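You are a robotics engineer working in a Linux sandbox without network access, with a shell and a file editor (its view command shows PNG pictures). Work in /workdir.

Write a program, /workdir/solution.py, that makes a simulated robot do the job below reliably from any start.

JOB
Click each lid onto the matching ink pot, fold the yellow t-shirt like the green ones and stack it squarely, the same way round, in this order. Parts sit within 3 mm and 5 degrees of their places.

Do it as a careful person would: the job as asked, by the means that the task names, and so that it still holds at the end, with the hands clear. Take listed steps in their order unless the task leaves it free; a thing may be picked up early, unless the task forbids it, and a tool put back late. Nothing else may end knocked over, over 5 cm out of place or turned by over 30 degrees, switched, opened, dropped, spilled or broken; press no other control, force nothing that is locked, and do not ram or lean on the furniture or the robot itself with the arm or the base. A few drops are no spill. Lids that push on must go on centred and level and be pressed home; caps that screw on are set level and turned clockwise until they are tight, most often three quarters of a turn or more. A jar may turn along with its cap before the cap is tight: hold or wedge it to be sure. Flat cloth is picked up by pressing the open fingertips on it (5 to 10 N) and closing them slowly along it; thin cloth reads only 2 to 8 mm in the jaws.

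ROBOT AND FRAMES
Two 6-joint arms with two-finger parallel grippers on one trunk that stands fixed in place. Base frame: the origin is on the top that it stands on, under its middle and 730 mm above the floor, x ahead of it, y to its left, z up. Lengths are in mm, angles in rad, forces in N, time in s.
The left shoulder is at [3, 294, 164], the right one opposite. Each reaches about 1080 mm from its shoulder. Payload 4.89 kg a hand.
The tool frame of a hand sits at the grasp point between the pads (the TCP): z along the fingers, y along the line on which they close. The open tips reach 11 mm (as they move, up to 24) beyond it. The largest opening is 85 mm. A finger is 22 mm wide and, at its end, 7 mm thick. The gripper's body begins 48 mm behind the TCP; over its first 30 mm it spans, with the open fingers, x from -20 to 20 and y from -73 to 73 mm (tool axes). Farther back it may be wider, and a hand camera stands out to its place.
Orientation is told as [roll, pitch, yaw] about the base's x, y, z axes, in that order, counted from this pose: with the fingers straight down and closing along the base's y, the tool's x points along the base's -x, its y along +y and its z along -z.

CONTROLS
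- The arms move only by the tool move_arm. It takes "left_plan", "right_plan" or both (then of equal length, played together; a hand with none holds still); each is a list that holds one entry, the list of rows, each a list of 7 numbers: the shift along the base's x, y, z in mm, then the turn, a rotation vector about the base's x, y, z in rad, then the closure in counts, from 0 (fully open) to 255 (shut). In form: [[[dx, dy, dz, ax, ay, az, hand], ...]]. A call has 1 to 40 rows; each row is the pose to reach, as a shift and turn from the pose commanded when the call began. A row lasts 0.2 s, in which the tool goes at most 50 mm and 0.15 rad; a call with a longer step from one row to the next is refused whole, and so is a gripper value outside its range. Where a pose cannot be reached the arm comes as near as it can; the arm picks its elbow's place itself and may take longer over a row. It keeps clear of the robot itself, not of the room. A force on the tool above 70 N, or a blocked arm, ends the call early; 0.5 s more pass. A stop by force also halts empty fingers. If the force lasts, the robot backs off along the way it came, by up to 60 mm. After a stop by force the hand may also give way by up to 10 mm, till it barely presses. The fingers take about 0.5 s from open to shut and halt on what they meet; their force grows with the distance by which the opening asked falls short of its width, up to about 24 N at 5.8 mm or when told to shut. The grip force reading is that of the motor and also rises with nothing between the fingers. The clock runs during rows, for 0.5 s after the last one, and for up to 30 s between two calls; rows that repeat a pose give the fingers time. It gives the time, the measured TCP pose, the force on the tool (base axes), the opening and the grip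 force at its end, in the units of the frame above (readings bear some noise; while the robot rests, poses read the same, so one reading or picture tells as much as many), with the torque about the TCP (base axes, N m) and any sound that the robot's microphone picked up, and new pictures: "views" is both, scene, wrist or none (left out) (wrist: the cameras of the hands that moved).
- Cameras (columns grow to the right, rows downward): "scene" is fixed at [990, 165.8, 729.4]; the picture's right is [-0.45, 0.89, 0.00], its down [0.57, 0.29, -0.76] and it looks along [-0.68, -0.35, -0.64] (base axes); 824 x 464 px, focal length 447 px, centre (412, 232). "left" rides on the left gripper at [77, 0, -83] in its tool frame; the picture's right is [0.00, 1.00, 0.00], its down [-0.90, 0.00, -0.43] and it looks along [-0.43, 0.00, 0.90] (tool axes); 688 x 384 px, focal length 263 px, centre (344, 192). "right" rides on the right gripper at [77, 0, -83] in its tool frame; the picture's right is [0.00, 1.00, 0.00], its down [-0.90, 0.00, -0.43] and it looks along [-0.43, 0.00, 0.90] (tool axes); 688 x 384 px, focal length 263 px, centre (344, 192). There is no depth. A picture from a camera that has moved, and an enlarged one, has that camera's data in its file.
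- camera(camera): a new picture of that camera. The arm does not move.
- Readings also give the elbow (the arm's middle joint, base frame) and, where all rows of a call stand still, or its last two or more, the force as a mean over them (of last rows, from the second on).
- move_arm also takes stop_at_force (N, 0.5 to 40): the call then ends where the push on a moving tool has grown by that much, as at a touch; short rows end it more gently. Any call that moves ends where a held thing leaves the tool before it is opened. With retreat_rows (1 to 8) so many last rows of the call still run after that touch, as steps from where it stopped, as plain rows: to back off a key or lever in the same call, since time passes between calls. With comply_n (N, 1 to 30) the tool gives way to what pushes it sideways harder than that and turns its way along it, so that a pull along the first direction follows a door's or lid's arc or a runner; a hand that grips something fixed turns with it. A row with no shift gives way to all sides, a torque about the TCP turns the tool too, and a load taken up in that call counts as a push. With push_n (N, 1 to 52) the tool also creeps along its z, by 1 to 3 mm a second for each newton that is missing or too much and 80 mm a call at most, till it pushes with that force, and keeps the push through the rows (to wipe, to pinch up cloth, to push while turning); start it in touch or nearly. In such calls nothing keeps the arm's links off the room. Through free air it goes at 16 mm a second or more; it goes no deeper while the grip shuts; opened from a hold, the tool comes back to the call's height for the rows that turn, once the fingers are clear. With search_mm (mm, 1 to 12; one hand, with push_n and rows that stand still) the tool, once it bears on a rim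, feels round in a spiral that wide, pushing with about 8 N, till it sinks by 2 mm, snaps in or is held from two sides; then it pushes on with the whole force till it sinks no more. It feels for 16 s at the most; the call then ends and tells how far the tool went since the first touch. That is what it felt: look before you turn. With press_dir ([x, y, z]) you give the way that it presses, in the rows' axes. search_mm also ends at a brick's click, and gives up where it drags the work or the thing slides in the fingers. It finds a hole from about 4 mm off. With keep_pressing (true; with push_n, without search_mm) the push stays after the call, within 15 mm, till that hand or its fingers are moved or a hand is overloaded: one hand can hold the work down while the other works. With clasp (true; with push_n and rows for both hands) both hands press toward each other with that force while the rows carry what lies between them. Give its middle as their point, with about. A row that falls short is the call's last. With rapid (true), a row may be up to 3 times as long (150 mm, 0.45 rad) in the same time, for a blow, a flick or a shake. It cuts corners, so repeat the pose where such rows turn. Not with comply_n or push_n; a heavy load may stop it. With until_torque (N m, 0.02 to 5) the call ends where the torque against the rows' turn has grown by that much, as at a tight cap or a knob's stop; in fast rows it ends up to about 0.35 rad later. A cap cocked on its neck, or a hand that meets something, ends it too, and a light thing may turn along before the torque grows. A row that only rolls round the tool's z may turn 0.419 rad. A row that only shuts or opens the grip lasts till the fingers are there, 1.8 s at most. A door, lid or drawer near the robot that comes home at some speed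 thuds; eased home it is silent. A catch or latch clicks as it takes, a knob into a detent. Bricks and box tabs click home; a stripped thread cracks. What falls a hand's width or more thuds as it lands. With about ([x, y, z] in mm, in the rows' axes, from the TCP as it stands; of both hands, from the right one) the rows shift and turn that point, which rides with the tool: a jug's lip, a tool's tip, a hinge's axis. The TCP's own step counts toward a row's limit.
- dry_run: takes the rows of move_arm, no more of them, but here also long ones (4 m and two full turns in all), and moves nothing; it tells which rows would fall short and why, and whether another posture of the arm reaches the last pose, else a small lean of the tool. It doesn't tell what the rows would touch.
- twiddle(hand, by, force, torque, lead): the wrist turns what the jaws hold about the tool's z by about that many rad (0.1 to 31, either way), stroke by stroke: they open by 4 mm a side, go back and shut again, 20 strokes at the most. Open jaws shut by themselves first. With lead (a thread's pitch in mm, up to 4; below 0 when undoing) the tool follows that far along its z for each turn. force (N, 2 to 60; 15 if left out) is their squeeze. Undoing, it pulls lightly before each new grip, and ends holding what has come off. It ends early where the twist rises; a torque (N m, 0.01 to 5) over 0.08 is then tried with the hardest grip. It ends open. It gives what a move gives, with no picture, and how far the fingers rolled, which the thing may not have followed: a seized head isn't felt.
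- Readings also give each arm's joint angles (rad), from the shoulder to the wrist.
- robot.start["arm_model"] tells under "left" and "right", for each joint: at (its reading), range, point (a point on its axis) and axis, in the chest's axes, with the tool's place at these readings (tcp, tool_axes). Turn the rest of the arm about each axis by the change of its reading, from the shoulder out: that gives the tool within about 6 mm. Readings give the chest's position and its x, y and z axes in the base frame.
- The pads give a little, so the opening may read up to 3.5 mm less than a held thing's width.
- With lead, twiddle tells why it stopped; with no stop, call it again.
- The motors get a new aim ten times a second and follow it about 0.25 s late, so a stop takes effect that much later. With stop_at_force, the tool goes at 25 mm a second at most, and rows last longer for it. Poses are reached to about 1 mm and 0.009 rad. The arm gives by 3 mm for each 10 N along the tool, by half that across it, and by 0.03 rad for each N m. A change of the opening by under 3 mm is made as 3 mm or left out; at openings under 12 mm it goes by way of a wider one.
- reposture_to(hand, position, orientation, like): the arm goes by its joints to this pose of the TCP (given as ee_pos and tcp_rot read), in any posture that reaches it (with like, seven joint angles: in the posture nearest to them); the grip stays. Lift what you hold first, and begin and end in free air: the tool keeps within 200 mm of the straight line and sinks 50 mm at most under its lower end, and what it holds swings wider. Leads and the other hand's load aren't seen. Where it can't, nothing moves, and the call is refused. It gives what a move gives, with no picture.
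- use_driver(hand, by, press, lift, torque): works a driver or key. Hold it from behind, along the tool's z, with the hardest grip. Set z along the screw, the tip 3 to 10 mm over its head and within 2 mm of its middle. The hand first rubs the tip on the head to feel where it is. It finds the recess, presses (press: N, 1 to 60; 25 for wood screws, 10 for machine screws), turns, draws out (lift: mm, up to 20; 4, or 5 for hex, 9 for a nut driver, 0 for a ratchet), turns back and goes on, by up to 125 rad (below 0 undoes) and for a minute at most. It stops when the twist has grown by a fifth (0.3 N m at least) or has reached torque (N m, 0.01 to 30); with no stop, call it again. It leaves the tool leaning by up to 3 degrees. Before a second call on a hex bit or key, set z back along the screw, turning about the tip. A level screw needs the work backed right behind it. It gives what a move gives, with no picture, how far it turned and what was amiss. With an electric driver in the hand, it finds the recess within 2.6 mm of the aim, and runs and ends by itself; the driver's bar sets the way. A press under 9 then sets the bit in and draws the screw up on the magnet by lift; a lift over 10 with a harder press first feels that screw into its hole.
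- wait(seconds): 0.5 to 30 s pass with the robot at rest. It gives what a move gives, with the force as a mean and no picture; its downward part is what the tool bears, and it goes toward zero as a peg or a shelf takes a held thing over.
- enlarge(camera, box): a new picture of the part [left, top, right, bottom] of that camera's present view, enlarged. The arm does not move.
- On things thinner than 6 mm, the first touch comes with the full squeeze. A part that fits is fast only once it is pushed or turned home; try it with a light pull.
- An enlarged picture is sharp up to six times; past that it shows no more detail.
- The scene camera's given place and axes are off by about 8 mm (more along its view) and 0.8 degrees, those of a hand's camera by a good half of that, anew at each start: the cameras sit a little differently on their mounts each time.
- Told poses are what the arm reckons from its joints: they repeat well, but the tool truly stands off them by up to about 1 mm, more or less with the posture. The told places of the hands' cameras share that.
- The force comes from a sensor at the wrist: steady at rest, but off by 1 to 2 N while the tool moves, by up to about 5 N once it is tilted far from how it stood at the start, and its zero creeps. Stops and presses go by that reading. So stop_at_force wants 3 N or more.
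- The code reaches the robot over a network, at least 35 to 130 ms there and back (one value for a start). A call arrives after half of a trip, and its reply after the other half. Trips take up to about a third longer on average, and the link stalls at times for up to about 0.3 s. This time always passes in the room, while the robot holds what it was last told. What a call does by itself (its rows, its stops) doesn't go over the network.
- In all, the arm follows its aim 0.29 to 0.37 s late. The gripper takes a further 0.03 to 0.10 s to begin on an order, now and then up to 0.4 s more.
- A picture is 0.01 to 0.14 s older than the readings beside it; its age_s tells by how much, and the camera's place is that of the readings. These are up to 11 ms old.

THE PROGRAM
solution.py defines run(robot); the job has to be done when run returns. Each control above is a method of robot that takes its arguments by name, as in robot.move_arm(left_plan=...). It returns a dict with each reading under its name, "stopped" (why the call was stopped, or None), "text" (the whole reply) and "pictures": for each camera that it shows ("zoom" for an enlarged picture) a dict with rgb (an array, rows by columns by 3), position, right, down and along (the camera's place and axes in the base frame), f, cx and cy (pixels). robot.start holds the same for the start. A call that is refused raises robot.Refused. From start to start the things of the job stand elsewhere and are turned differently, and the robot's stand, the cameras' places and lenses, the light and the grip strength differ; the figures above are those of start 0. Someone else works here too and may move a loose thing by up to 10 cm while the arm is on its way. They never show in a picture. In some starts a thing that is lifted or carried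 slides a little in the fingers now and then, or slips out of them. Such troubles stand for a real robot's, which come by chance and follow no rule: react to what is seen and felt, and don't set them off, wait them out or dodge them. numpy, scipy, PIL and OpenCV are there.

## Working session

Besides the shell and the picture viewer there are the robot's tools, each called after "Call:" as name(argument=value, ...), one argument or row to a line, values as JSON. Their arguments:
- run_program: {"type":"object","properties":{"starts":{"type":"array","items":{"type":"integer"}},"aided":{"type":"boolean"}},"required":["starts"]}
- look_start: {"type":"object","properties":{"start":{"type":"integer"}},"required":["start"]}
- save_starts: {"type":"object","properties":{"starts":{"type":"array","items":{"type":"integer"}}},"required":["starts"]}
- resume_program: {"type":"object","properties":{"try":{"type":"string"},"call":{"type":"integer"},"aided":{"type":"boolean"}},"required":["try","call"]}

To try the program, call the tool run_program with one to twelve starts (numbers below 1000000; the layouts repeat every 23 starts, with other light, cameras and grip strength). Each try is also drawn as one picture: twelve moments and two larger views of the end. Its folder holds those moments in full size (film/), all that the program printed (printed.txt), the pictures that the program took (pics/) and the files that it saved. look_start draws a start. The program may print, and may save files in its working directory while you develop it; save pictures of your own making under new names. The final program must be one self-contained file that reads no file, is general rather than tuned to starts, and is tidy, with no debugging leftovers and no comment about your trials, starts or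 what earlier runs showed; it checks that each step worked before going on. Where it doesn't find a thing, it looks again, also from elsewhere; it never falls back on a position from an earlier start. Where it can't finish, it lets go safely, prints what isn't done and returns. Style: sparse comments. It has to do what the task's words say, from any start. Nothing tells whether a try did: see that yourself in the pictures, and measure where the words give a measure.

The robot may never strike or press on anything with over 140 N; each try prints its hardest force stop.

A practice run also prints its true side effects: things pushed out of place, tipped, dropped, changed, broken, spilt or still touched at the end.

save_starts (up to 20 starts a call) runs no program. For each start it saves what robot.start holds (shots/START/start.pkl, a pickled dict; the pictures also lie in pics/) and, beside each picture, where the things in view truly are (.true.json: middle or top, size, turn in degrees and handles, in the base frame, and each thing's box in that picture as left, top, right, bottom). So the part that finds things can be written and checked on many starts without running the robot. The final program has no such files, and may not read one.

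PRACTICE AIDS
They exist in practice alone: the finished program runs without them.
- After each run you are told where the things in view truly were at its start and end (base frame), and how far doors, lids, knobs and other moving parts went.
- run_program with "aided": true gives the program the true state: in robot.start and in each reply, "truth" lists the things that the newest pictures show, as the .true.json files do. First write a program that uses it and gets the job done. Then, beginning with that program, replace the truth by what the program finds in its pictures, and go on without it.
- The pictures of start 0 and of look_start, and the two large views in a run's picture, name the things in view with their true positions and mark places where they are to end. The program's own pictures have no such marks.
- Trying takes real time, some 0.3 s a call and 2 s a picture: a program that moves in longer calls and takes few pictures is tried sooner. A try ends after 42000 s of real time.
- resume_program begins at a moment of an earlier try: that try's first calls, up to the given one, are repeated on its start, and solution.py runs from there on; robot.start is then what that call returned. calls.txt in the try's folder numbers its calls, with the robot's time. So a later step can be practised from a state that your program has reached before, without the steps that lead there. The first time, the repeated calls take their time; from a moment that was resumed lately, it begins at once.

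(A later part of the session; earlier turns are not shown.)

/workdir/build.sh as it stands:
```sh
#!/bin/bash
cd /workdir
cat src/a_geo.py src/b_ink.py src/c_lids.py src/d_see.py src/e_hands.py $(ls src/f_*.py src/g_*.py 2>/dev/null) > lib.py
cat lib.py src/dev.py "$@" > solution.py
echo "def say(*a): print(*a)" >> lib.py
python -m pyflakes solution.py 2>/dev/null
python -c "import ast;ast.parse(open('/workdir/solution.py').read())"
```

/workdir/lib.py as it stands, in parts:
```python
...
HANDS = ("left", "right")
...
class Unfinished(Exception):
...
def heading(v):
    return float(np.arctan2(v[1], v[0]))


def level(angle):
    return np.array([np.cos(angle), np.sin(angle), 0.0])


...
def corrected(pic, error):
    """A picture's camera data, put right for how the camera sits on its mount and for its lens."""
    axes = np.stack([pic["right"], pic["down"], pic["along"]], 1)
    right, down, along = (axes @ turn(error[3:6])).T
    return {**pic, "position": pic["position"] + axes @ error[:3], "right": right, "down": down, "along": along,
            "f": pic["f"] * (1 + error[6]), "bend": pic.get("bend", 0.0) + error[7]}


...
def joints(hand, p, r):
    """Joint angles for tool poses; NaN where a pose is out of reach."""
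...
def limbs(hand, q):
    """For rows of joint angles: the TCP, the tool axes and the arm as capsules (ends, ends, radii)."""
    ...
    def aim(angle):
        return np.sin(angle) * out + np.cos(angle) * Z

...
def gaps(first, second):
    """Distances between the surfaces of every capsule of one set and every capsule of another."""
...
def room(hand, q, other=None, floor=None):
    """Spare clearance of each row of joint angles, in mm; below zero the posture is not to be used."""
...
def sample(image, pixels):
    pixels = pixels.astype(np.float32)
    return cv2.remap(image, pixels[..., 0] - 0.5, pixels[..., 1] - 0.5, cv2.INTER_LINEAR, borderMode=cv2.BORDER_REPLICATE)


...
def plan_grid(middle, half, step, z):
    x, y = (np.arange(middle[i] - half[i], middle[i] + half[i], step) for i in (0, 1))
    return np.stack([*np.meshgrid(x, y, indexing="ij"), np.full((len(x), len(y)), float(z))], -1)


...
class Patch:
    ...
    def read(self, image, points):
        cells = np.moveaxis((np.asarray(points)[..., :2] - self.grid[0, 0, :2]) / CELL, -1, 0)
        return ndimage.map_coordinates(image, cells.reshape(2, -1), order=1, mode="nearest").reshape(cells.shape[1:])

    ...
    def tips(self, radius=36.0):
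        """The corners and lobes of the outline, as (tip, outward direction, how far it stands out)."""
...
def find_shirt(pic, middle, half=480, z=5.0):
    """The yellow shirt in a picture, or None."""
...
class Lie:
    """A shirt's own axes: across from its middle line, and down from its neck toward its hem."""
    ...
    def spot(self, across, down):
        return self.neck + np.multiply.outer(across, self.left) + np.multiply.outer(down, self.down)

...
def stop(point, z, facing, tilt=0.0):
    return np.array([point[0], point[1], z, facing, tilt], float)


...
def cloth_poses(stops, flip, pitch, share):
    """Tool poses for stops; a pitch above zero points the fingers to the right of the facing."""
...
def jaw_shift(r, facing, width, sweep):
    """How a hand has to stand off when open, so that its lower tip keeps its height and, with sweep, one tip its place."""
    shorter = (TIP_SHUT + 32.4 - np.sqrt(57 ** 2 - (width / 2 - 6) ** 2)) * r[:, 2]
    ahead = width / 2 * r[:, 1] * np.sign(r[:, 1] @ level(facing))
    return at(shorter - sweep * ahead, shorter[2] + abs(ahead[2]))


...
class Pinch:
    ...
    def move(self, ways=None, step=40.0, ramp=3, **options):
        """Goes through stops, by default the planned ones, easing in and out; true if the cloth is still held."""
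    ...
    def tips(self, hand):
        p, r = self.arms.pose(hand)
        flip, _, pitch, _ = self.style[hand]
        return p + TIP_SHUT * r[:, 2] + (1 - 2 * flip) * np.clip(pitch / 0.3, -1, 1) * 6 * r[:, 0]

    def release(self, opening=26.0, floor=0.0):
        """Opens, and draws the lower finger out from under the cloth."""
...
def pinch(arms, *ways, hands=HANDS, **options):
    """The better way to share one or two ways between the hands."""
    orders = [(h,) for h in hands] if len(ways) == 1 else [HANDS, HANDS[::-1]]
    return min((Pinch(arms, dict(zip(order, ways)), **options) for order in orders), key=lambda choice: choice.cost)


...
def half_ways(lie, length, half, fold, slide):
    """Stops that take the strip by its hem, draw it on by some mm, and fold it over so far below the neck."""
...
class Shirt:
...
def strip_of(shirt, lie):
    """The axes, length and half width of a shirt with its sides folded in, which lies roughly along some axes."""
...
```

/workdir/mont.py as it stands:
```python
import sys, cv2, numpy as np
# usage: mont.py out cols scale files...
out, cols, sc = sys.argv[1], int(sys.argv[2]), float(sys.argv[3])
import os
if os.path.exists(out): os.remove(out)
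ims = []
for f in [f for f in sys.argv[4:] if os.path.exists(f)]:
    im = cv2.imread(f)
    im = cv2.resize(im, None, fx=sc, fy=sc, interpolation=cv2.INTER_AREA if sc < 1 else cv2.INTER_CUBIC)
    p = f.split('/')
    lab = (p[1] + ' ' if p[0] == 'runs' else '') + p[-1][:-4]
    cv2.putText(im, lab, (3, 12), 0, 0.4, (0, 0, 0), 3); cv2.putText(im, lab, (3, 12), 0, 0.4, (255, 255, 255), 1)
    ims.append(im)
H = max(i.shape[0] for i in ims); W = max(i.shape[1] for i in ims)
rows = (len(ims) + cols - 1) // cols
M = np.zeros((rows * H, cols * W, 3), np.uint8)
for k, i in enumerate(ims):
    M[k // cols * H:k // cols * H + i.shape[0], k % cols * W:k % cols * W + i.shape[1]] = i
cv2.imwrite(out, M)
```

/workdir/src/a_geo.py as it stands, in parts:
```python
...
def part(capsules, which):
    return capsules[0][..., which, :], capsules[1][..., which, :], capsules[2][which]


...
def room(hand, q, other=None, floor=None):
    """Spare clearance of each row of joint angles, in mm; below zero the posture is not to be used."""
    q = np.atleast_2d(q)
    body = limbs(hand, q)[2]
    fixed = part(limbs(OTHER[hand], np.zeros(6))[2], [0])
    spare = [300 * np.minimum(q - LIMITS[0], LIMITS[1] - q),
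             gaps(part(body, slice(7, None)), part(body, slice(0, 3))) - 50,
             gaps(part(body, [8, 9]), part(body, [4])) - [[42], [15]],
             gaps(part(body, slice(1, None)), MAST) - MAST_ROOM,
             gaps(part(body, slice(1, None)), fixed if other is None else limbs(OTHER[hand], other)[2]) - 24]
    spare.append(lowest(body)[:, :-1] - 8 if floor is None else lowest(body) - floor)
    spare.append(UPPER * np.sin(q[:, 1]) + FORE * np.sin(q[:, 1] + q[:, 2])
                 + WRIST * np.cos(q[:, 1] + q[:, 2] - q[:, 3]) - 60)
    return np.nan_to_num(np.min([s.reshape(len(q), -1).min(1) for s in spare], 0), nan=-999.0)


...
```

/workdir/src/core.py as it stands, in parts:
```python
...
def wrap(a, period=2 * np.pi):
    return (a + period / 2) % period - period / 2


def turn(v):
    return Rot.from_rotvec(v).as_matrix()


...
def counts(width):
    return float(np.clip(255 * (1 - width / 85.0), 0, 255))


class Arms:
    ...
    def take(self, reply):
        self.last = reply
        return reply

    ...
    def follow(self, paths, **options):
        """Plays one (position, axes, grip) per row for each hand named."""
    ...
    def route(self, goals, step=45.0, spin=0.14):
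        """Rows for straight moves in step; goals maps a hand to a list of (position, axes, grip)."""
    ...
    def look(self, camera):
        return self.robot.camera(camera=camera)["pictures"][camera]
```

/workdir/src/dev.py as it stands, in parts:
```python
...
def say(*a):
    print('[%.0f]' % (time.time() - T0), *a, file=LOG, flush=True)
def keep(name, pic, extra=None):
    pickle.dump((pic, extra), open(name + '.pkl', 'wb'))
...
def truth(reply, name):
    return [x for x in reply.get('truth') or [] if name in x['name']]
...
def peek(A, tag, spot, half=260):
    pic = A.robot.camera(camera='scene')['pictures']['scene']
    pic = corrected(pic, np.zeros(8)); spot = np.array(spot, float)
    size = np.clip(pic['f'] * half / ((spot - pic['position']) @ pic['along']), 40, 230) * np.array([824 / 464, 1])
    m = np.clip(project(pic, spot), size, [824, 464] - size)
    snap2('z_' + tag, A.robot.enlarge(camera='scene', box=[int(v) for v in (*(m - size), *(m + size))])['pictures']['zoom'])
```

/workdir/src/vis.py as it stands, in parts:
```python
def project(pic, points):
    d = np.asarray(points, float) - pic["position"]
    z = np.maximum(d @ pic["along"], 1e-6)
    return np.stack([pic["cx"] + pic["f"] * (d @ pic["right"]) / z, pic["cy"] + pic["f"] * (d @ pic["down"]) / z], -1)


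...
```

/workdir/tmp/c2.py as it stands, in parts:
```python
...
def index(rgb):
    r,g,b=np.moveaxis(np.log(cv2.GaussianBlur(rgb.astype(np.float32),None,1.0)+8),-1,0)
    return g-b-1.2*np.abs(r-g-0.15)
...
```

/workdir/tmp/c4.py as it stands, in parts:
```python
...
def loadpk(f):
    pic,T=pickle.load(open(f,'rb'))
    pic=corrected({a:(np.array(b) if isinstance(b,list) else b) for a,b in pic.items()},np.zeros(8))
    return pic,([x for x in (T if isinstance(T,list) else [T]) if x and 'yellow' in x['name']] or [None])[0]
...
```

View /workdir/tmp/a.png

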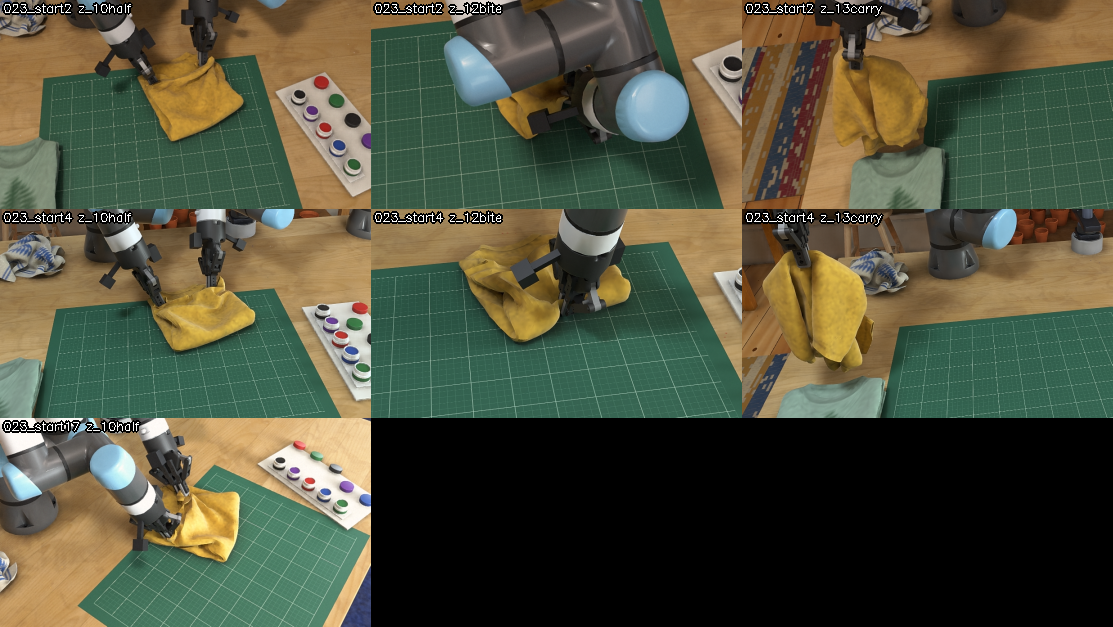

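```bash
cd /workdir; cat > src/x5.py <<'E'
N = [0]
def devlook(self, tag, pic, shirt):
    N[0] += 1
    t = truth(self.arms.robot.last_camera, 'yellow')
    keep('v_%02d%s' % (N[0], tag), pic, t)
    say('look', N[0], tag, 't=%.0f' % self.arms.last['time_s'], t and {k: v for k, v in t[0].items() if k in ('own_corners', 'corners', 'lies_open', 'neck', 'top_z')})
def devpeek(self, tag, spot, half=260):
    N[0] += 1
    peek(self.arms, '%02d%s' % (N[0], tag), spot, half)
class Spy:
    def __init__(s, robot): s.r = robot; s.last_camera = {}
    def __getattr__(s, k): return getattr(s.r, k)
    def camera(s, **k):
        s.last_camera = s.r.camera(**k); return s.last_camera
def pleat_ways(lie, half, grip, length, base, top, fold):
    hang, ways = length - grip, []
    later = lie.angle + wrap(base.angle + np.pi - lie.angle)
    for s in (1, -1):
        pick, a = lie.spot(s * half, grip), -s * half
        ways.append([stop(pick, 0, lie.angle), stop(pick + 0.2 * hang * lie.down, 0.5 * hang, lie.angle),
                     stop((pick + 0.5 * hang * lie.down + base.spot(a, -15)) / 2, hang + top + 10, (lie.angle + later) / 2),
                     *(stop(base.spot(a, u), top + z, later, t) for u, z, t in (
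                         (-15, hang + 15, -0.1), (20, hang - 12, -0.2), (fold, hang - fold + 14, -0.2), (fold - 12, hang - fold - 12, 0),
                         (0.5 * fold, 0.6 * (hang - fold) + 14, 0.4), (2 * fold - hang - 8, 24, 0.6)))])
    return ways
def run(robot):
    A = Arms(Spy(robot)); S = Shirt(A, [])
    hand = [h for h in HANDS if h in robot.start['pictures']][0]
    pic = corrected(robot.start['pictures'][hand], np.zeros(8))
    S.spot = np.array([430., -180, 0])
    lie, length, half = strip_of(find_shirt(pic, S.spot), Lie([225, -231], 0.3))
    say('strip', lie.neck, lie.angle, length, half)
    base = Lie(lie.spot(0, 400.), lie.angle + np.pi)
    grip = pinch(A, *pleat_ways(lie, 66, 36, length, base, 0, 212), opening=44, inward=0.3)
    say(grip.cost)
    if grip.take():
        W = grip.ways
        grip.move({h: w[1:4] for h, w in W.items()}, step=35)
        devpeek(S, 'hang', base.neck + 200 * Z, 280)
        grip.move({h: w[4:6] for h, w in W.items()}, step=18)
        devpeek(S, 'first', base.spot(0, 100.) + 100 * Z, 200)
        grip.move({h: w[6:] for h, w in W.items()}, step=18)
        devpeek(S, 'second', base.spot(0, 100.), 200)
    grip.release(30, 10)
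    S.spot = base.spot(0, 100.)
    S.look(400, 150, 15.0, tag='end')
    devpeek(S, 'end', S.spot, 150)
E
./build.sh src/x5.py; cd tmp; python - <<'E'
from pl import *
exec(open('../src/x5.py').read().split('def run')[0])
lie=Lie([225,-231],0.3); base=Lie(lie.spot(0,400.),lie.angle+np.pi)
g=pinch(A,*pleat_ways(lie,66,36,430,base,0,212),opening=44,inward=0.3); print(g.cost,g.style)
E
```

```text
2.2772173614521978 {'left': array([0. , 0.6, 0.3, 1. ]), 'right': array([ 1. ,  0. , -0.3,  1. ])}
```

Call:
resume_program(
  try="023_start2",
  call=79,
  aided=true,
)

```text
start 2: the program ran to its end; ended at 286 s after 18 calls; force stops 0; side effects: none; picture: runs/024_start2/film.png
truly, at the start (base frame, mm): ink pot strip middle [571.0, 111.0, 21.0], turned 107.0 degrees; green pot lid middle [486.0, 173.0, 11.0], turned 107.0 degrees; blue pot lid middle [697.0, 220.0, 11.0], turned -17.0 degrees; red pot lid middle [426.0, 154.0, 11.0], turned 107.0 degrees; purple pot lid middle [607.0, 210.0, 11.0], turned 107.0 degrees; black pot lid middle [547.0, 191.0, 11.0], turned 107.0 degrees; yellow t-shirt middle [323.0, -590.0, 33.0], its own corners (two of the hem, then the upper outer ends) [[276.0, -573.0, 1.0], [342.0, -577.0, 1.0], [409.0, -574.0, 1.0], [258.0, -628.0, 1.0]], the middle of its top edge [367.0, -587.0, 39.0], 18% lying open; inking mat middle [559.0, 151.0, 3.0], turned 107.0 degrees; folded green t-shirt middle [611.0, -579.0, 31.0], turned 93.0 degrees; folded green t-shirt middle [612.0, -584.0, 10.0], turned 90.0 degrees
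truly, at the end (base frame, mm): ink pot strip middle [571.0, 111.0, 21.0], turned 107.0 degrees; green pot lid middle [486.0, 173.0, 11.0], turned 107.0 degrees; blue pot lid middle [697.0, 220.0, 11.0], turned -17.0 degrees; red pot lid middle [426.0, 154.0, 11.0], turned 107.0 degrees; purple pot lid middle [607.0, 210.0, 11.0], turned 107.0 degrees; black pot lid middle [547.0, 191.0, 11.0], turned 107.0 degrees; yellow t-shirt middle [509.0, -131.0, 19.0], its own corners (two of the hem, then the upper outer ends) [[586.0, -43.0, 2.0], [639.0, -155.0, 7.0], [492.0, -257.0, 1.0], [423.0, -44.0, 7.0]], the middle of its top edge [599.0, -103.0, 42.0], 31% lying open; inking mat middle [559.0, 151.0, 3.0], turned 107.0 degrees
```

```bash
cd /workdir; ls runs/024_start2; cut -c1-330 runs/024_start2/log.txt; python mont.py tmp/b.png 2 0.62 runs/024_start2/z_*.png; cat > tmp/top.py <<'E'
from c4 import *
import glob
def top(f,z,h=170,n=400):
    pic,t=loadpk(f)
    g=plan_grid(np.array(t['centre']),(h,h),2*h/n,z); a=sample(pic['rgb'],project(pic,g)).astype(np.uint8)
    return cv2.resize(a[::-1,::-1,::-1],(n,n))
if __name__=='__main__':
    cv2.imwrite('a.png',np.hstack([top(f,float(sys.argv[1]),float(sys.argv[2])) for f in sys.argv[3:]]))
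E
cd tmp; python top.py 20 170 ../runs/024_start2/v_*end.pkl; python - <<'E'
import cv2,numpy as np
a=cv2.imread('a.png'); b=cv2.imread('b.png'); a=cv2.resize(a,(b.shape[0]*2//3,)*2); a=np.vstack([a,np.zeros((b.shape[0]-a.shape[0],a.shape[1],3),np.uint8)]); cv2.imwrite('a.png',np.hstack([b,a]))
E
```

```text
calls.txt
film
film.png
log.txt
pics
printed.txt
solution.py
v_04end.pkl
z_01hang.png
z_02first.png
z_03second.png
z_05end.png
[1228] strip [ 227.1 -249.5    0. ] 0.32575742685524667 430.0955690094189 99.47481256344209
[1229] 3.071321098469646
[1320] pinch {'left': (array([0. , 0.6, 0.3, 1. ]), array([ 240.2, -176.4,    2.6]), 2.5), 'right': (array([ 1. ,  0.3, -0.3,  1. ]), array([ 286.7, -310.5,    7.8]), 2.5)} []
[1363] move True {'left': (array([598. , -53.2, 409.2]), 2.5, array([-0.8,  0. , -0.4])), 'right': (array([ 640.3, -180.1,  410.3]), 2.5, array([ 1.2,  0.3, -1.4]))} []
[1402] move True {'left': (array([ 383.3, -125.5,  196. ]), 2.5, array([-0.5,  0.5, -0.2])), 'right': (array([ 425.1, -252.9,  197.9]), 2.5, array([ 2. , -0.2, -1.8]))} []
[1444] move True {'left': (array([563. , -64.8,  23.6]), 2.5, array([ 0.8, -0.2, -0.3])), 'right': (array([ 604.9, -191.5,   25.7]), 2.1, array([-0.2,  3.7,  1.1]))} []
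[1469] look 4 end t=286 {'corners': [[575.0, -3.0, 7.0], [414.0, -33.0, 11.0], [453.0, -282.0, 24.0], [636.0, -175.0, 17.0]], 'top_z': 58.0, 'own_corners': [[586.0, -43.0, 2.0], [639.0, -155.0, 7.0], [492.0, -257.0, 1.0], [423.0, -44.0, 7.0]], 'lies_open': 0.31, 'neck': [599.0, -103.0, 42.0]}
```

View /workdir/tmp/a.png

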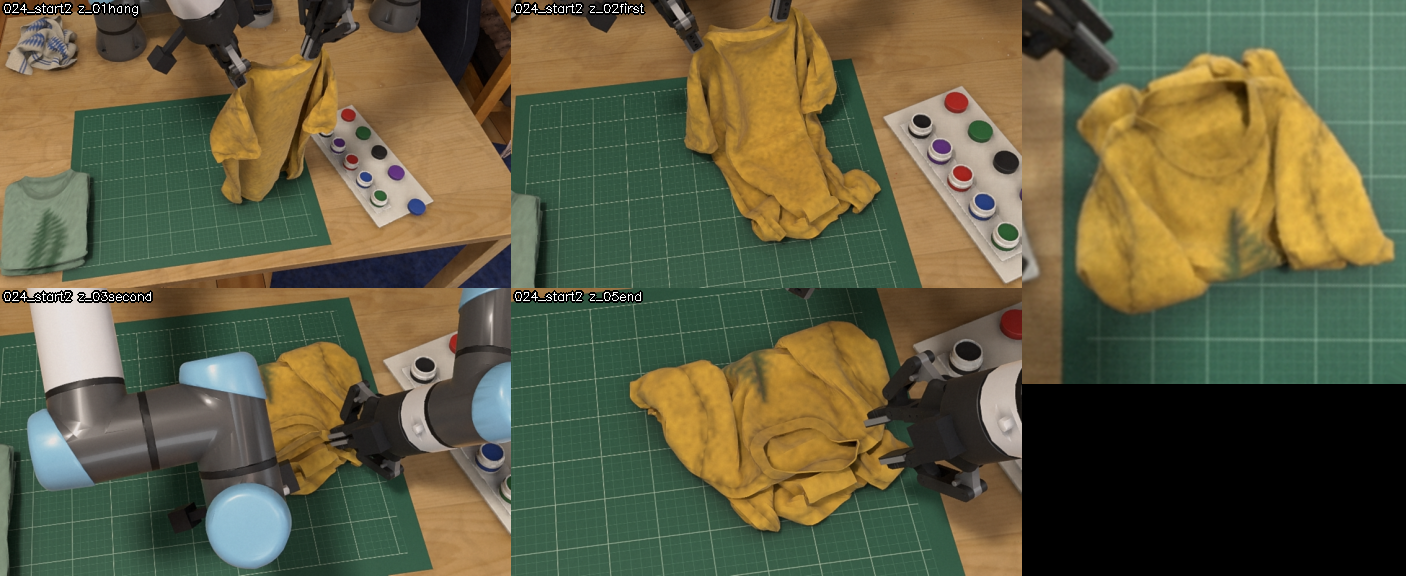

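```bash
cd /workdir
python - <<'E'
s=open('src/x5.py').read().split('def pleat_ways')[0]
open('src/xdev.py','w').write(s)
E
cat > src/x5.py <<'E'
def flip_ways(picks, inward, hang, land, onward, top, tilt):
    """picks on an edge; the far edge comes down at land, and the hands go onward"""
    facing, middle, ways = heading(inward), np.mean(picks, 0), []
    over = 1 if inward @ onward > 0 else -1
    later = facing + wrap(heading(over * onward) - facing)
    for pick in picks:
        side = turn((later - facing) * Z) @ (pick - middle)
        up = pick + 0.85 * hang * inward
        ways.append([stop(pick, 0, facing, tilt), stop(pick + 0.25 * hang * inward, 0.62 * hang, facing, tilt / 2), stop(up, hang + top + 25, facing),
                     *(stop(land + side + u * onward, top + z, later, over * t) for u, z, t in (
                         (-12, hang + 25, 0), (10, hang - 4, 0.1), (0.5 * hang, 0.72 * hang + 10, 0.35), (0.85 * hang, 0.36 * hang + 14, 0.6), (hang, 22, 0.7)))])
    return ways
def run(robot):
    A = Arms(Spy(robot)); S = Shirt(A, [])
    hand = [h for h in HANDS if h in robot.start['pictures']][0]
    pic = corrected(robot.start['pictures'][hand], np.zeros(8))
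    S.spot = np.array([430., -180, 0])
    lie, length, half = strip_of(find_shirt(pic, S.spot), Lie([225, -231], 0.3))
    grip = pinch(A, *half_ways(lie, length, half, 206, 70), opening=44, inward=0.3, strict=1.5)
    if grip.take(depth=12):
        grip.move(step=30)
    grip.release(30)
    S.spot = lie.spot(0, 180.)
    lie, length, half = strip_of(S.look(400, 150, 15.0, tag='half'), lie)
    say('bundle', length, half)
    if VARIANT == 'end':
        ways = flip_ways([lie.spot(s * (half - 27), 48.) for s in (1, -1)], lie.down, length - 40, lie.spot(0, length), lie.down, 0, -0.2)
        S.spot = lie.spot(0, length + 110)
    else:
        ways = flip_ways([lie.spot(half - 42, d) for d in (55., length - 32)], -lie.left, 2 * half - 35, lie.spot(-half + 60, (length + 23) / 2), -lie.left, 0, -0.2)
        S.spot = lie.spot(-2 * half + 60, length / 2)
    grip = pinch(A, *ways, opening=62, inward=0.2, strict=3)
    say(grip.cost)
    if grip.take(9, 12):
        W = grip.ways
        devpeek(S, 'bite', lie.spot(0, 100.), 170)
        grip.move({h: w[1:4] for h, w in W.items()}, step=22)
        devpeek(S, 'hang', (grip.tips('left') + grip.tips('right')) / 2 - 90 * Z, 170)
        grip.move({h: w[4:] for h, w in W.items()}, step=16)
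        devpeek(S, 'laid', S.spot, 170)
    grip.release(40, 8)
    S.look(400, 150, 25.0, tag='end')
    devpeek(S, 'end', S.spot, 150)
VARIANT = 'end'
E
./build.sh src/xdev.py src/x5.py; cd tmp; python - <<'E'
from pl import *
exec(open('../src/x5.py').read().split('def run')[0])
lie=Lie([292,-228],0.32); length,half=220,99
g=pinch(A,*flip_ways([lie.spot(s * (half - 27), 48.) for s in (1, -1)], lie.down, length - 40, lie.spot(0, length), lie.down, 0, -0.2),opening=62,inward=0.2,strict=3); print(g.cost,g.style)
g=pinch(A,*flip_ways([lie.spot(half - 42, d) for d in (55., length - 32)], -lie.left, 2 * half - 35, lie.spot(-half + 60, (length + 23) / 2), -lie.left, 0, -0.2),opening=62,inward=0.2,strict=3); print(g.cost,g.style)
E
cat > res.sh <<'E'
#!/bin/bash
# res.sh RUNDIR z : peeks + top views
cd /workdir; cut -c1-300 runs/$1/log.txt | grep -v "^.[0-9]*. move" ; cd tmp; python - "$1" "${2:-20}" <<'P'
from top import *
d='../runs/'+sys.argv[1]
ims=[top(f,float(sys.argv[2]),170 if 'end' in f or 'half' in f else 290,340) for f in sorted(glob.glob(d+'/v_*.pkl'))]
for f in sorted(glob.glob(d+'/z_*.png')):
    im=cv2.imread(f); h,w=im.shape[:2]; im=im[:,(w-h)//2:(w-h)//2+h]; ims.append(cv2.resize(im,(340,340),interpolation=cv2.INTER_AREA))
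c=3 if len(ims) in (3,5,6,9) else 4
while len(ims)%c: ims.append(0*ims[0])
cv2.imwrite('a.png',np.vstack([np.hstack(ims[i:i+c]) for i in range(0,len(ims),c)]))
P
E
chmod +x res.sh
```

```text
1.866783022229672 {'left': array([0. , 0.3, 0.3, 1. ]), 'right': array([ 1. , -0.3, -0.3,  0.5])}
7.866474884100983 {'right': array([ 1. , -0.3, -0.3,  1. ]), 'left': array([ 0. ,  0.3,  0.3, -0.5])}
```

Call:
resume_program(
  try="023_start2",
  call=79,
  aided=true,
)

```text
start 2: the program ran to its end; ended at 301 s after 20 calls; force stops 0; side effects: none; picture: runs/025_start2/film.png
truly, at the start (base frame, mm): ink pot strip middle [571.0, 111.0, 21.0], turned 107.0 degrees; green pot lid middle [486.0, 173.0, 11.0], turned 107.0 degrees; blue pot lid middle [697.0, 220.0, 11.0], turned -17.0 degrees; red pot lid middle [426.0, 154.0, 11.0], turned 107.0 degrees; purple pot lid middle [607.0, 210.0, 11.0], turned 107.0 degrees; black pot lid middle [547.0, 191.0, 11.0], turned 107.0 degrees; yellow t-shirt middle [323.0, -590.0, 33.0], its own corners (two of the hem, then the upper outer ends) [[276.0, -573.0, 1.0], [342.0, -577.0, 1.0], [409.0, -574.0, 1.0], [258.0, -628.0, 1.0]], the middle of its top edge [367.0, -587.0, 39.0], 18% lying open; inking mat middle [559.0, 151.0, 3.0], turned 107.0 degrees; folded green t-shirt middle [611.0, -579.0, 31.0], turned 93.0 degrees; folded green t-shirt middle [612.0, -584.0, 10.0], turned 90.0 degrees
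truly, at the end (base frame, mm): ink pot strip middle [571.0, 111.0, 21.0], turned 107.0 degrees; green pot lid middle [486.0, 173.0, 11.0], turned 107.0 degrees; blue pot lid middle [697.0, 220.0, 11.0], turned -17.0 degrees; red pot lid middle [426.0, 154.0, 11.0], turned 107.0 degrees; purple pot lid middle [607.0, 210.0, 11.0], turned 107.0 degrees; black pot lid middle [547.0, 191.0, 11.0], turned 107.0 degrees; yellow t-shirt middle [389.0, -184.0, 15.0], its own corners (two of the hem, then the upper outer ends) [[286.0, -169.0, 23.0], [335.0, -276.0, 26.0], [345.0, -185.0, 13.0], [408.0, -156.0, 15.0]], the middle of its top edge [273.0, -206.0, 4.0], 29% lying open
```

```bash
cd /workdir; tmp/res.sh 025_start2
```

```text
[1259] pinch {'left': (array([ 1. , -0.3, -0.6,  0.5]), array([584. , -53. ,   2.9]), 4.4), 'right': (array([0. , 0.3, 0.3, 0. ]), array([ 630.3, -189.8,    4.1]), 2.5)} []
[1327] look 1 half t=276 {'corners': [[434.0, -69.0, 14.0], [274.0, -129.0, 13.0], [325.0, -308.0, 11.0], [507.0, -247.0, 9.0]], 'top_z': 54.0, 'own_corners': [[289.0, -167.0, 24.0], [335.0, -274.0, 30.0], [346.0, -185.0, 14.0], [408.0, -156.0, 15.0]], 'lies_open': 0.29, 'neck': [273.0, -206.0, 3.0]
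[1327] bundle 208.1368826835556 101.5057638648546
[1327] 0.9402579245855918
[1335] pinch {'left': (array([0. , 0.3, 0.3, 1. ]), array([ 283.8, -139.2,   13.7]), 62.3), 'right': (array([ 1. , -0.3, -0.3,  1. ]), array([ 327.2, -278.5,   20.4]), 62.3)} ["right hand out of reach, approached as far as the arm can: row 3 (row 3: the arm would meet the robot's body; short by 7.0 
[1382] look 2 end t=287 {'corners': [[434.0, -69.0, 14.0], [269.0, -137.0, 24.0], [325.0, -309.0, 11.0], [507.0, -247.0, 9.0]], 'top_z': 54.0, 'own_corners': [[285.0, -169.0, 22.0], [335.0, -276.0, 26.0], [345.0, -185.0, 13.0], [408.0, -156.0, 15.0]], 'lies_open': 0.29, 'neck': [273.0, -206.0, 4.0]}
[1493] look 3 end t=301 {'corners': [[434.0, -68.0, 14.0], [270.0, -136.0, 25.0], [325.0, -309.0, 11.0], [507.0, -247.0, 9.0]], 'top_z': 54.0, 'own_corners': [[286.0, -169.0, 23.0], [335.0, -276.0, 26.0], [345.0, -185.0, 13.0], [408.0, -156.0, 15.0]], 'lies_open': 0.29, 'neck': [273.0, -206.0, 4.0]}
```

```bash
cd /workdir; grep "out of reach" runs/025_start2/log.txt | cut -c150-700; grep -h "would meet" runs/02*/log.txt | grep -o "\(left\|right\) hand out of reach.*" | cut -c1-200 | head; ls runs/025_start2/pics | head; tail -22 runs/025_start2/calls.txt | tr '\n' ';'
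```

```text
 -278.5,   20.4]), 62.3)} ["right hand out of reach, approached as far as the arm can: row 3 (row 3: the arm would meet the robot's body; short by 7.0 mm and 0.0 rad)"]
right hand out of reach, approached as far as the arm can: row 3 (row 3: the arm would meet the robot's body; short by 20.0 mm and 0.0 rad)"]
right hand out of reach, approached as far as the arm can: row 3 (row 3: the arm would meet the robot's body; short by 7.0 mm and 0.0 rad)"]
106_right.json
106_right.png
116_right.json
116_right.png
123_right.json
123_right.png
127_left.json
127_left.png
128_scene.json
128_scene.png
78 244.3 s move_arm;79 244.4 s camera;80 253.8 s move_arm;81 256.6 s move_arm;82 258.0 s move_arm;83 264.9 s move_arm;84 269.9 s move_arm;85 272.3 s move_arm;86 275.6 s move_arm;87 275.7 s camera;88 277.7 s move_arm;89 280.9 s move_arm;90 282.3 s move_arm;91 283.6 s move_arm;92 287.0 s move_arm;93 287.1 s camera;94 296.1 s move_arm;95 297.5 s move_arm;96 300.7 s move_arm;97 300.8 s camera;98 301.1 s camera;99 301.1 s enlarge;
```

View /workdir/tmp/a.png

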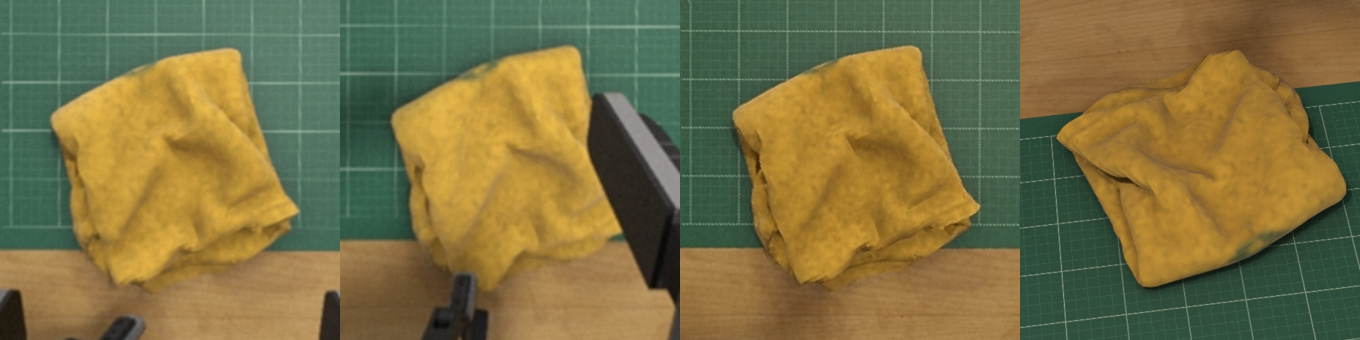

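```bash
cd /workdir; grep -B1 "would meet" runs/02*/log.txt | cut -c1-260; cd tmp; cat > gp.py <<'E'
from pl import *
np.set_printoptions(precision=0,suppress=True,linewidth=200)
names='base shoulder upper elbow fore w1 w2 w3 knuck cam fing'.split()
def show(hand,tip,facing,flip,pitch,tilt,other=None):
    p,r=cloth_poses(stop(tip,tip[2],facing,tilt),flip,pitch,1.0); q=joints(hand,p,r); b=limbs(hand,q)[2]
    g=gaps(b,b)[0]
    out=[(g[i,j],names[i],names[j]) for i in range(11) for j in range(i+3,11) if not (i>=6 and j>=8)]
    if other is not None:
        g=gaps(b,other)[0]; out+=[(g[i,j],names[i],'o_'+names[j]) for i in range(11) for j in range(11)]
    print(hand,np.round(q,2).tolist(),room(hand,q),[(round(a),b_,c) for a,b_,c in sorted(out)[:7]]); return b
if __name__=='__main__':
    o=show('left',np.array([283.8,-139.2,13.7]),0.32,0,0.3,-0.2)
    show('right',np.array([327.2,-278.5,20.4]),0.32,1,-0.3,-0.2,o)
E
python gp.py
```

```text
runs/023_start17/log.txt-[2748] carry 1.6493267797497515
runs/023_start17/log.txt:[2753] pinch {'right': (array([1. , 0. , 0. , 0.5]), array([ 340. , -223.7,   28.6]), 85.1)} ["right hand out of reach, approached as far as the arm can: row 3 (row 3: the arm would meet the robot's body; short by 20.0 mm and 0.0 rad)"
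--
runs/025_start2/log.txt-[1327] 0.9402579245855918
runs/025_start2/log.txt:[1335] pinch {'left': (array([0. , 0.3, 0.3, 1. ]), array([ 283.8, -139.2,   13.7]), 62.3), 'right': (array([ 1. , -0.3, -0.3,  1. ]), array([ 327.2, -278.5,   20.4]), 62.3)} ["right hand out of reach, approached as far as the arm can: 
left [1.02, 0.44, 2.06, 2.84, 1.69, -0.28] [56.] [(72, 'w1', 'cam'), (73, 'fore', 'w3'), (100, 'fore', 'cam'), (119, 'w1', 'knuck'), (137, 'fore', 'knuck'), (153, 'w1', 'fing'), (179, 'fore', 'fing')]
right [-0.34, -0.4, 2.76, 2.33, 1.21, -2.27] [11.] [(36, 'base', 'w1'), (37, 'upper', 'w2'), (38, 'base', 'fore'), (43, 'shoulder', 'w2'), (49, 'upper', 'w1'), (51, 'shoulder', 'w1'), (56, 'shoulder', 'fore')]
```

```bash
cd /workdir; grep -l dry_run src/*.py old/* tmp/*.py 2>/dev/null; grep -h -m3 "dry\|would fall\|reached" runs/0*/log.txt runs/0*/printed.txt 2>/dev/null | cut -c1-420 | sort | uniq | awk 'NR%7==1' | head -8; cat src/e6.py | head -40
```

```text
src/e1.py
src/e7.py
[7] {'stopped': None, 'text': 'left hand would fall short: row 2, 3 (row 2: joint 3 at its end (1 is at the shoulder); short by 323.0 mm and 0.0 rad; no clear posture reaches the last pose from here)', 'left hand would fall short': 'row 2, 3 (row 2: joint 3 at its end (1 is at the shoulder); short by 323.0 mm and 0.0 rad; no clear posture reaches the last pose from here)', 'truth': [{'name': 'ink pot strip', 'centre'

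def run(robot):
    A = Arms(robot); s = start_no()
    r = robot.start
    oc, neck = own(r); c = np.array(truth(r, 'yellow')[0]['centre'])
    e = unit(oc[2] - oc[3]); n = np.cross(Z, e)
    lobe3 = s in (2, 4, 1, 12, 7, 6)
    p = c + (e * -101 + n * -11 if lobe3 else e * 76 + n * -13)
    X = 430
    PARK = {'left': ([420, 250, 380], tool(0), 0), 'right': ([420, -520, 380], tool(0), 0)}
    shot(A, 'v0', c - [30, 0, 0], 380, {'left': [PARK['left']]})
    R = closing('right', p, n)
    r = pinch(A, {'right': (p, R)}, 50, 6); ys(r, 'lobe')
    if lobe3:
        r = A.go('right', ([p[0] + 40, p[1], 250],), ([c[0] + 20, -560, 560],), ([X, -70, 560],), ([X, -70, 500],), ([X, -400, 130],), (None, None, 0), ([X, -420, 260],))
    else:
        r = A.go('right', ([p[0], p[1], 250],), ([c[0] + 20, -560, 560],), ([X, -400, 560],), ([X, -400, 500],), ([X, -70, 130],), (None, None, 0), ([X, -60, 260],))
    ys(r, 'laid')
    r = shot(A, 'v1', [X, -240])
    oc, neck = own(r); m = np.array(truth(r, 'yellow')[0]['centre'])
    hold, catch, k = ('left', 'right', 1) if lobe3 else ('right', 'left', 0)
    sg = -1 if lobe3 else 1
    d = unit((m - oc[k]) * [1, 1, 0]); p = oc[k] + 18 * d
    if lobe3: A.go('right', PARK['right'])
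    R = closing(hold, p, np.cross(Z, d))
    r = pinch(A, {hold: (p, R)}, 45); ys(r, 'corner')
    H = np.array([370, -90, 550.]) if lobe3 else np.array([420, -330, 550.])
    RC = lean(tool(-np.pi / 2 if lobe3 else np.pi / 2), [0, -sg], 1.15)
    if not lobe3: RC = lean(tool(np.pi / 2), [0, -1], 1.15)
    C = H + [60, sg * 290, -220]
    r = A.follow(A.route({hold: [((A.pos(hold) + H) / 2,), (H,)], catch: [(A.pos(catch) + [0, 0, 1], RC), (C, RC)]}), views='both'); ys(r, 'hang')
    y0 = rpy(R)[2]
    w = H[:2] - BASES[hold][:2]; sgn = -np.sign(wrap(y0 - yaw_of(w)))
    data = []
    for i in range(5):
        if i: r = A.go(hold, (H, tool(y0 + sgn * i * np.pi / 4)), spin=0.27)
        r2 = robot.camera(camera=catch); ys(r if i else r2 and r, 'turn')
        data.append((r2['pictures'][catch], truth(r2, 'yellow'), A.pos(hold), A.rot(hold)))
        snap('h%d' % i, r2, catch)
    keep('hang', data)
```

```bash
cd /workdir; python - <<'E'
s=open('src/a_geo.py').read()
s=s.replace("""             gaps(part(body, [8, 9]), part(body, [4])) - [[42], [15]],
""","""             gaps(part(body, [8, 9]), part(body, [4])) - [[42], [15]],
             gaps(part(body, [4, 5, 6]), part(body, [0, 1])) - 42,
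""")
open('src/a_geo.py','w').write(s)
s=open('src/x5.py').read()
s=s.replace("206, 70)","206, 110)")
open('src/x5.py','w').write(s)
E
./build.sh src/xdev.py src/x5.py
```

```text
(no output)
```

Call:
resume_program(
  try="023_start2",
  call=79,
  aided=true,
)

```text
start 2: the program ran to its end; ended at 327 s after 27 calls; force stops 0; side effects: none; picture: runs/026_start2/film.png
truly, at the start (base frame, mm): ink pot strip middle [571.0, 111.0, 21.0], turned 107.0 degrees; green pot lid middle [486.0, 173.0, 11.0], turned 107.0 degrees; blue pot lid middle [697.0, 220.0, 11.0], turned -17.0 degrees; red pot lid middle [426.0, 154.0, 11.0], turned 107.0 degrees; purple pot lid middle [607.0, 210.0, 11.0], turned 107.0 degrees; black pot lid middle [547.0, 191.0, 11.0], turned 107.0 degrees; yellow t-shirt middle [323.0, -590.0, 33.0], its own corners (two of the hem, then the upper outer ends) [[276.0, -573.0, 1.0], [342.0, -577.0, 1.0], [409.0, -574.0, 1.0], [258.0, -628.0, 1.0]], the middle of its top edge [367.0, -587.0, 39.0], 18% lying open; inking mat middle [559.0, 151.0, 3.0], turned 107.0 degrees; folded green t-shirt middle [611.0, -579.0, 31.0], turned 93.0 degrees; folded green t-shirt middle [612.0, -584.0, 10.0], turned 90.0 degrees
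truly, at the end (base frame, mm): ink pot strip middle [571.0, 111.0, 21.0], turned 107.0 degrees; green pot lid middle [486.0, 173.0, 11.0], turned 107.0 degrees; blue pot lid middle [697.0, 220.0, 11.0], turned -17.0 degrees; red pot lid middle [426.0, 154.0, 11.0], turned 107.0 degrees; purple pot lid middle [607.0, 210.0, 11.0], turned 107.0 degrees; black pot lid middle [547.0, 191.0, 11.0], turned 107.0 degrees; yellow t-shirt middle [632.0, -101.0, 17.0], its own corners (two of the hem, then the upper outer ends) [[717.0, -29.0, 30.0], [736.0, -139.0, 17.0], [667.0, -72.0, 8.0], [598.0, -92.0, 11.0]], the middle of its top edge [721.0, -52.0, 30.0], 28% lying open; inking mat middle [559.0, 151.0, 3.0], turned 107.0 degrees
```

```bash
cd /workdir; tmp/res.sh 026_start2; cp tmp/a.png tmp/a26.png; sed -i "s/^VARIANT = 'end'/VARIANT = 'side'/" src/x5.py; ./build.sh src/xdev.py src/x5.py
```

```text
[89] pinch {'left': (array([ 1. , -0.3, -0.3,  1. ]), array([584.5, -52.5,   3.2]), 4.8), 'right': (array([0. , 0.3, 0.3, 0.5]), array([ 631.4, -189.7,    4.2]), 2.5)} []
[173] look 1 half t=283 {'corners': [[474.0, -53.0, 14.0], [312.0, -113.0, 12.0], [362.0, -294.0, 10.0], [541.0, -242.0, 8.0]], 'top_z': 49.0, 'own_corners': [[313.0, -159.0, 20.0], [375.0, -261.0, 31.0], [385.0, -169.0, 16.0], [447.0, -142.0, 17.0]], 'lies_open': 0.3, 'neck': [311.0, -190.0, 3.0]}
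[173] bundle 212.27799743817116 101.82581292075338
[174] 2.002646322766467
[313] pinch {'left': (array([0. , 0.3, 0.3, 1. ]), array([ 346.6, -117.4,    4.8]), 6.8), 'right': (array([ 1. ,  0. , -0.3,  0.5]), array([ 396.9, -264.8,    9.3]), 6.8)} []
[491] look 5 end t=326 {'corners': [[715.0, 1.0, 28.0], [527.0, -33.0, 6.0], [581.0, -222.0, 11.0], [754.0, -171.0, 31.0]], 'top_z': 53.0, 'own_corners': [[717.0, -29.0, 30.0], [736.0, -139.0, 17.0], [667.0, -72.0, 8.0], [598.0, -92.0, 11.0]], 'lies_open': 0.28, 'neck': [721.0, -52.0, 30.0]}
```

Call:
resume_program(
  try="023_start2",
  call=79,
  aided=true,
)

```text
start 2: the program ran to its end; ended at 336 s after 27 calls; force stops 0; side effects: none; picture: runs/027_start2/film.png
truly, at the start (base frame, mm): ink pot strip middle [571.0, 111.0, 21.0], turned 107.0 degrees; green pot lid middle [486.0, 173.0, 11.0], turned 107.0 degrees; blue pot lid middle [697.0, 220.0, 11.0], turned -17.0 degrees; red pot lid middle [426.0, 154.0, 11.0], turned 107.0 degrees; purple pot lid middle [607.0, 210.0, 11.0], turned 107.0 degrees; black pot lid middle [547.0, 191.0, 11.0], turned 107.0 degrees; yellow t-shirt middle [323.0, -590.0, 33.0], its own corners (two of the hem, then the upper outer ends) [[276.0, -573.0, 1.0], [342.0, -577.0, 1.0], [409.0, -574.0, 1.0], [258.0, -628.0, 1.0]], the middle of its top edge [367.0, -587.0, 39.0], 18% lying open; inking mat middle [559.0, 151.0, 3.0], turned 107.0 degrees; folded green t-shirt middle [611.0, -579.0, 31.0], turned 93.0 degrees; folded green t-shirt middle [612.0, -584.0, 10.0], turned 90.0 degrees
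truly, at the end (base frame, mm): ink pot strip middle [571.0, 111.0, 21.0], turned 107.0 degrees; green pot lid middle [486.0, 173.0, 11.0], turned 107.0 degrees; blue pot lid middle [697.0, 220.0, 11.0], turned -17.0 degrees; red pot lid middle [426.0, 154.0, 11.0], turned 107.0 degrees; purple pot lid middle [607.0, 210.0, 11.0], turned 107.0 degrees; black pot lid middle [547.0, 191.0, 11.0], turned 107.0 degrees; yellow t-shirt middle [476.0, -325.0, 16.0], its own corners (two of the hem, then the upper outer ends) [[386.0, -408.0, 5.0], [382.0, -266.0, 14.0], [412.0, -287.0, 5.0], [513.0, -360.0, 7.0]], the middle of its top edge [360.0, -344.0, 2.0], 30% lying open; folded green t-shirt middle [611.0, -579.0, 31.0], turned 93.0 degrees
```

```bash
cd /workdir; tmp/res.sh 027_start2
```

```text
[83] pinch {'left': (array([ 1. , -0.3, -0.3,  1. ]), array([584.5, -52.5,   3.5]), 4.4), 'right': (array([0. , 0.3, 0.3, 0.5]), array([ 631. , -189.8,    4.1]), 2.5)} []
[176] look 1 half t=285 {'corners': [[488.0, -57.0, 15.0], [312.0, -113.0, 13.0], [362.0, -294.0, 10.0], [547.0, -233.0, 7.0]], 'top_z': 46.0, 'own_corners': [[315.0, -154.0, 11.0], [372.0, -252.0, 28.0], [384.0, -168.0, 13.0], [446.0, -140.0, 13.0]], 'lies_open': 0.29, 'neck': [311.0, -191.0, 3.0]}
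[176] bundle 210.94958850177227 101.82581292075338
[176] 8.170605771147121
[308] pinch {'right': (array([ 1. , -0.3, -0.3,  1. ]), array([ 361.4, -123.7,    5.2]), 8.0), 'left': (array([ 0. ,  0.3,  0.3, -0.5]), array([479.4, -90.3,   7.5]), 6.8)} []
[486] look 5 end t=335 {'corners': [[542.0, -222.0, 15.0], [364.0, -227.0, 21.0], [394.0, -429.0, 11.0], [581.0, -380.0, 20.0]], 'top_z': 53.0, 'own_corners': [[386.0, -408.0, 5.0], [382.0, -266.0, 14.0], [412.0, -287.0, 5.0], [513.0, -360.0, 7.0]], 'lies_open': 0.3, 'neck': [360.0, -344.0, 2.0]}
```

View /workdir/tmp/a26.png

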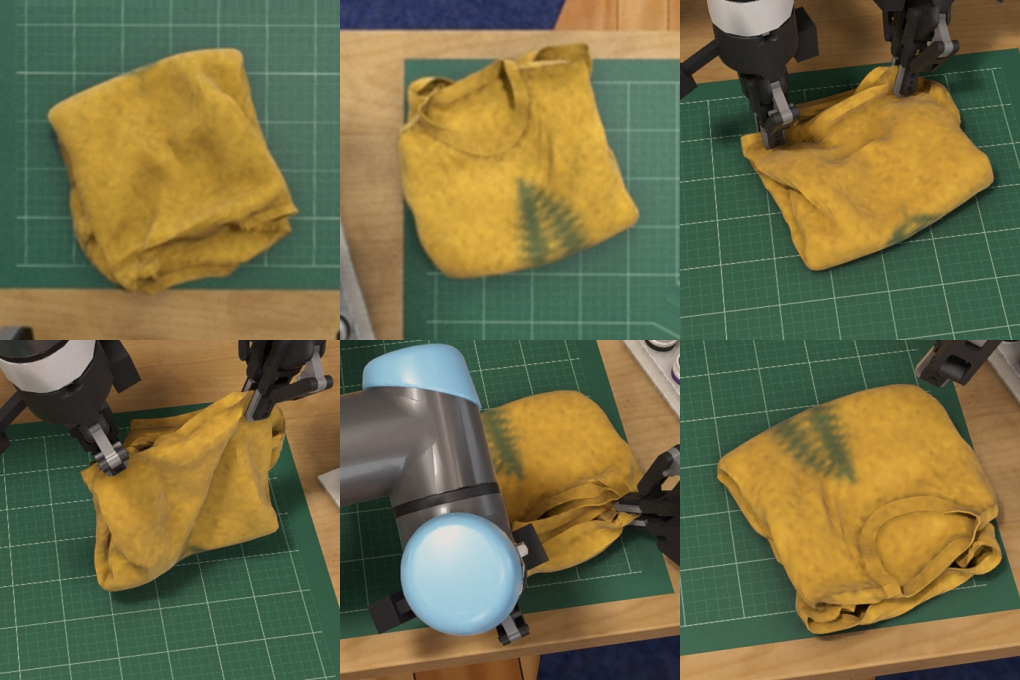

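View /workdir/tmp/a.png

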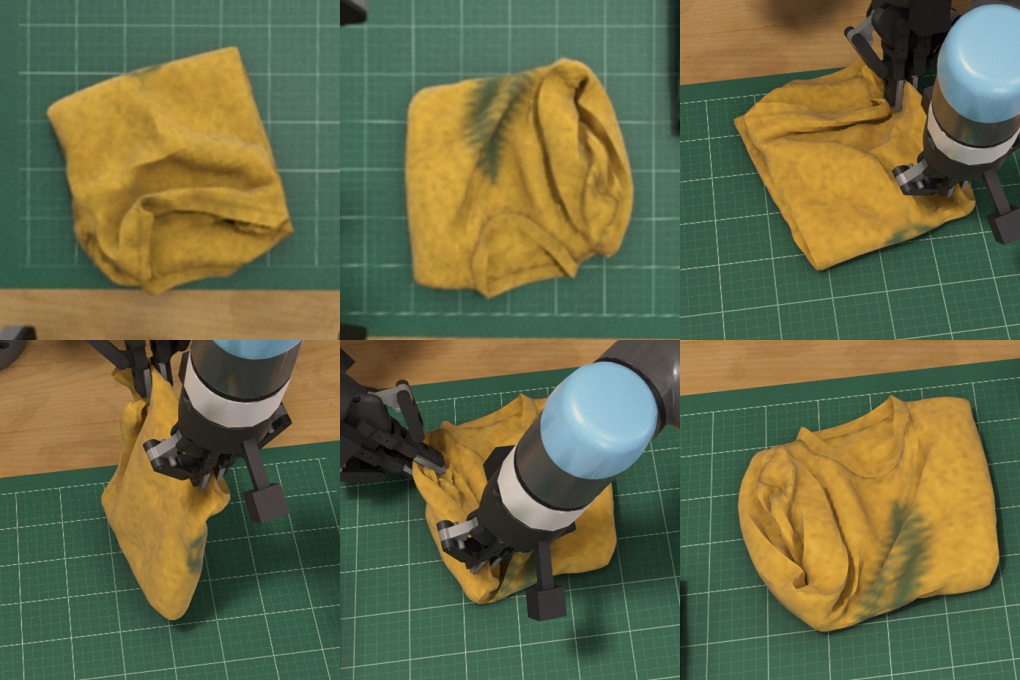

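```bash
cd /workdir
python - <<'E'
s=open('src/x5.py').read()
s=s[:s.index("    if VARIANT == 'end'")]
s=s.replace("(0.5 * hang, 0.72 * hang + 10, 0.35), (0.85 * hang, 0.36 * hang + 14, 0.6), (hang, 22, 0.7)","(0.5 * hang, 0.72 * hang + 10, 0.3), (0.85 * hang, 0.36 * hang + 14, 0.4), (hang, H, TILT)")
s+='''    ways = flip_ways([lie.spot(s * (half - 27), BITE) for s in (1, -1)], lie.down, length - BITE + 8, lie.spot(0, length - 20), lie.down, 0, -0.2)
    S.spot = lie.spot(0, length + 90)
    grip = pinch(A, *ways, opening=BITE + 14, inward=0.2, strict=3)
    say(grip.cost)
    if grip.take(9, 12):
        W = grip.ways
        devpeek(S, 'bite', lie.spot(0, 100.), 170)
        grip.move({h: w[1:4] for h, w in W.items()}, step=22)
        devpeek(S, 'hang', (grip.tips('left') + grip.tips('right')) / 2 - 90 * Z, 170)
        grip.move({h: w[4:] for h, w in W.items()}, step=16)
        ways = {}
        for hand, (*_, facing, tilt) in grip.now.items():
            p, r = A.aim[hand]; d = level(facing)
            p = p + jaw_shift(r, facing, 30, -1)
            ways[hand] = [(p, r, counts(30)), (p, r), (p + 55 * d, r), (p + 60 * d + 70 * Z, r)]
        A.follow(A.route(ways, 10))
    S.look(400, 150, 25.0, tag='end')
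    devpeek(S, 'end', S.spot, 150)
BITE, H, TILT = 37., 17, 0.1
'''
open('src/x5.py','w').write(s)
E
./build.sh src/xdev.py src/x5.py
```

```text
(no output)
```

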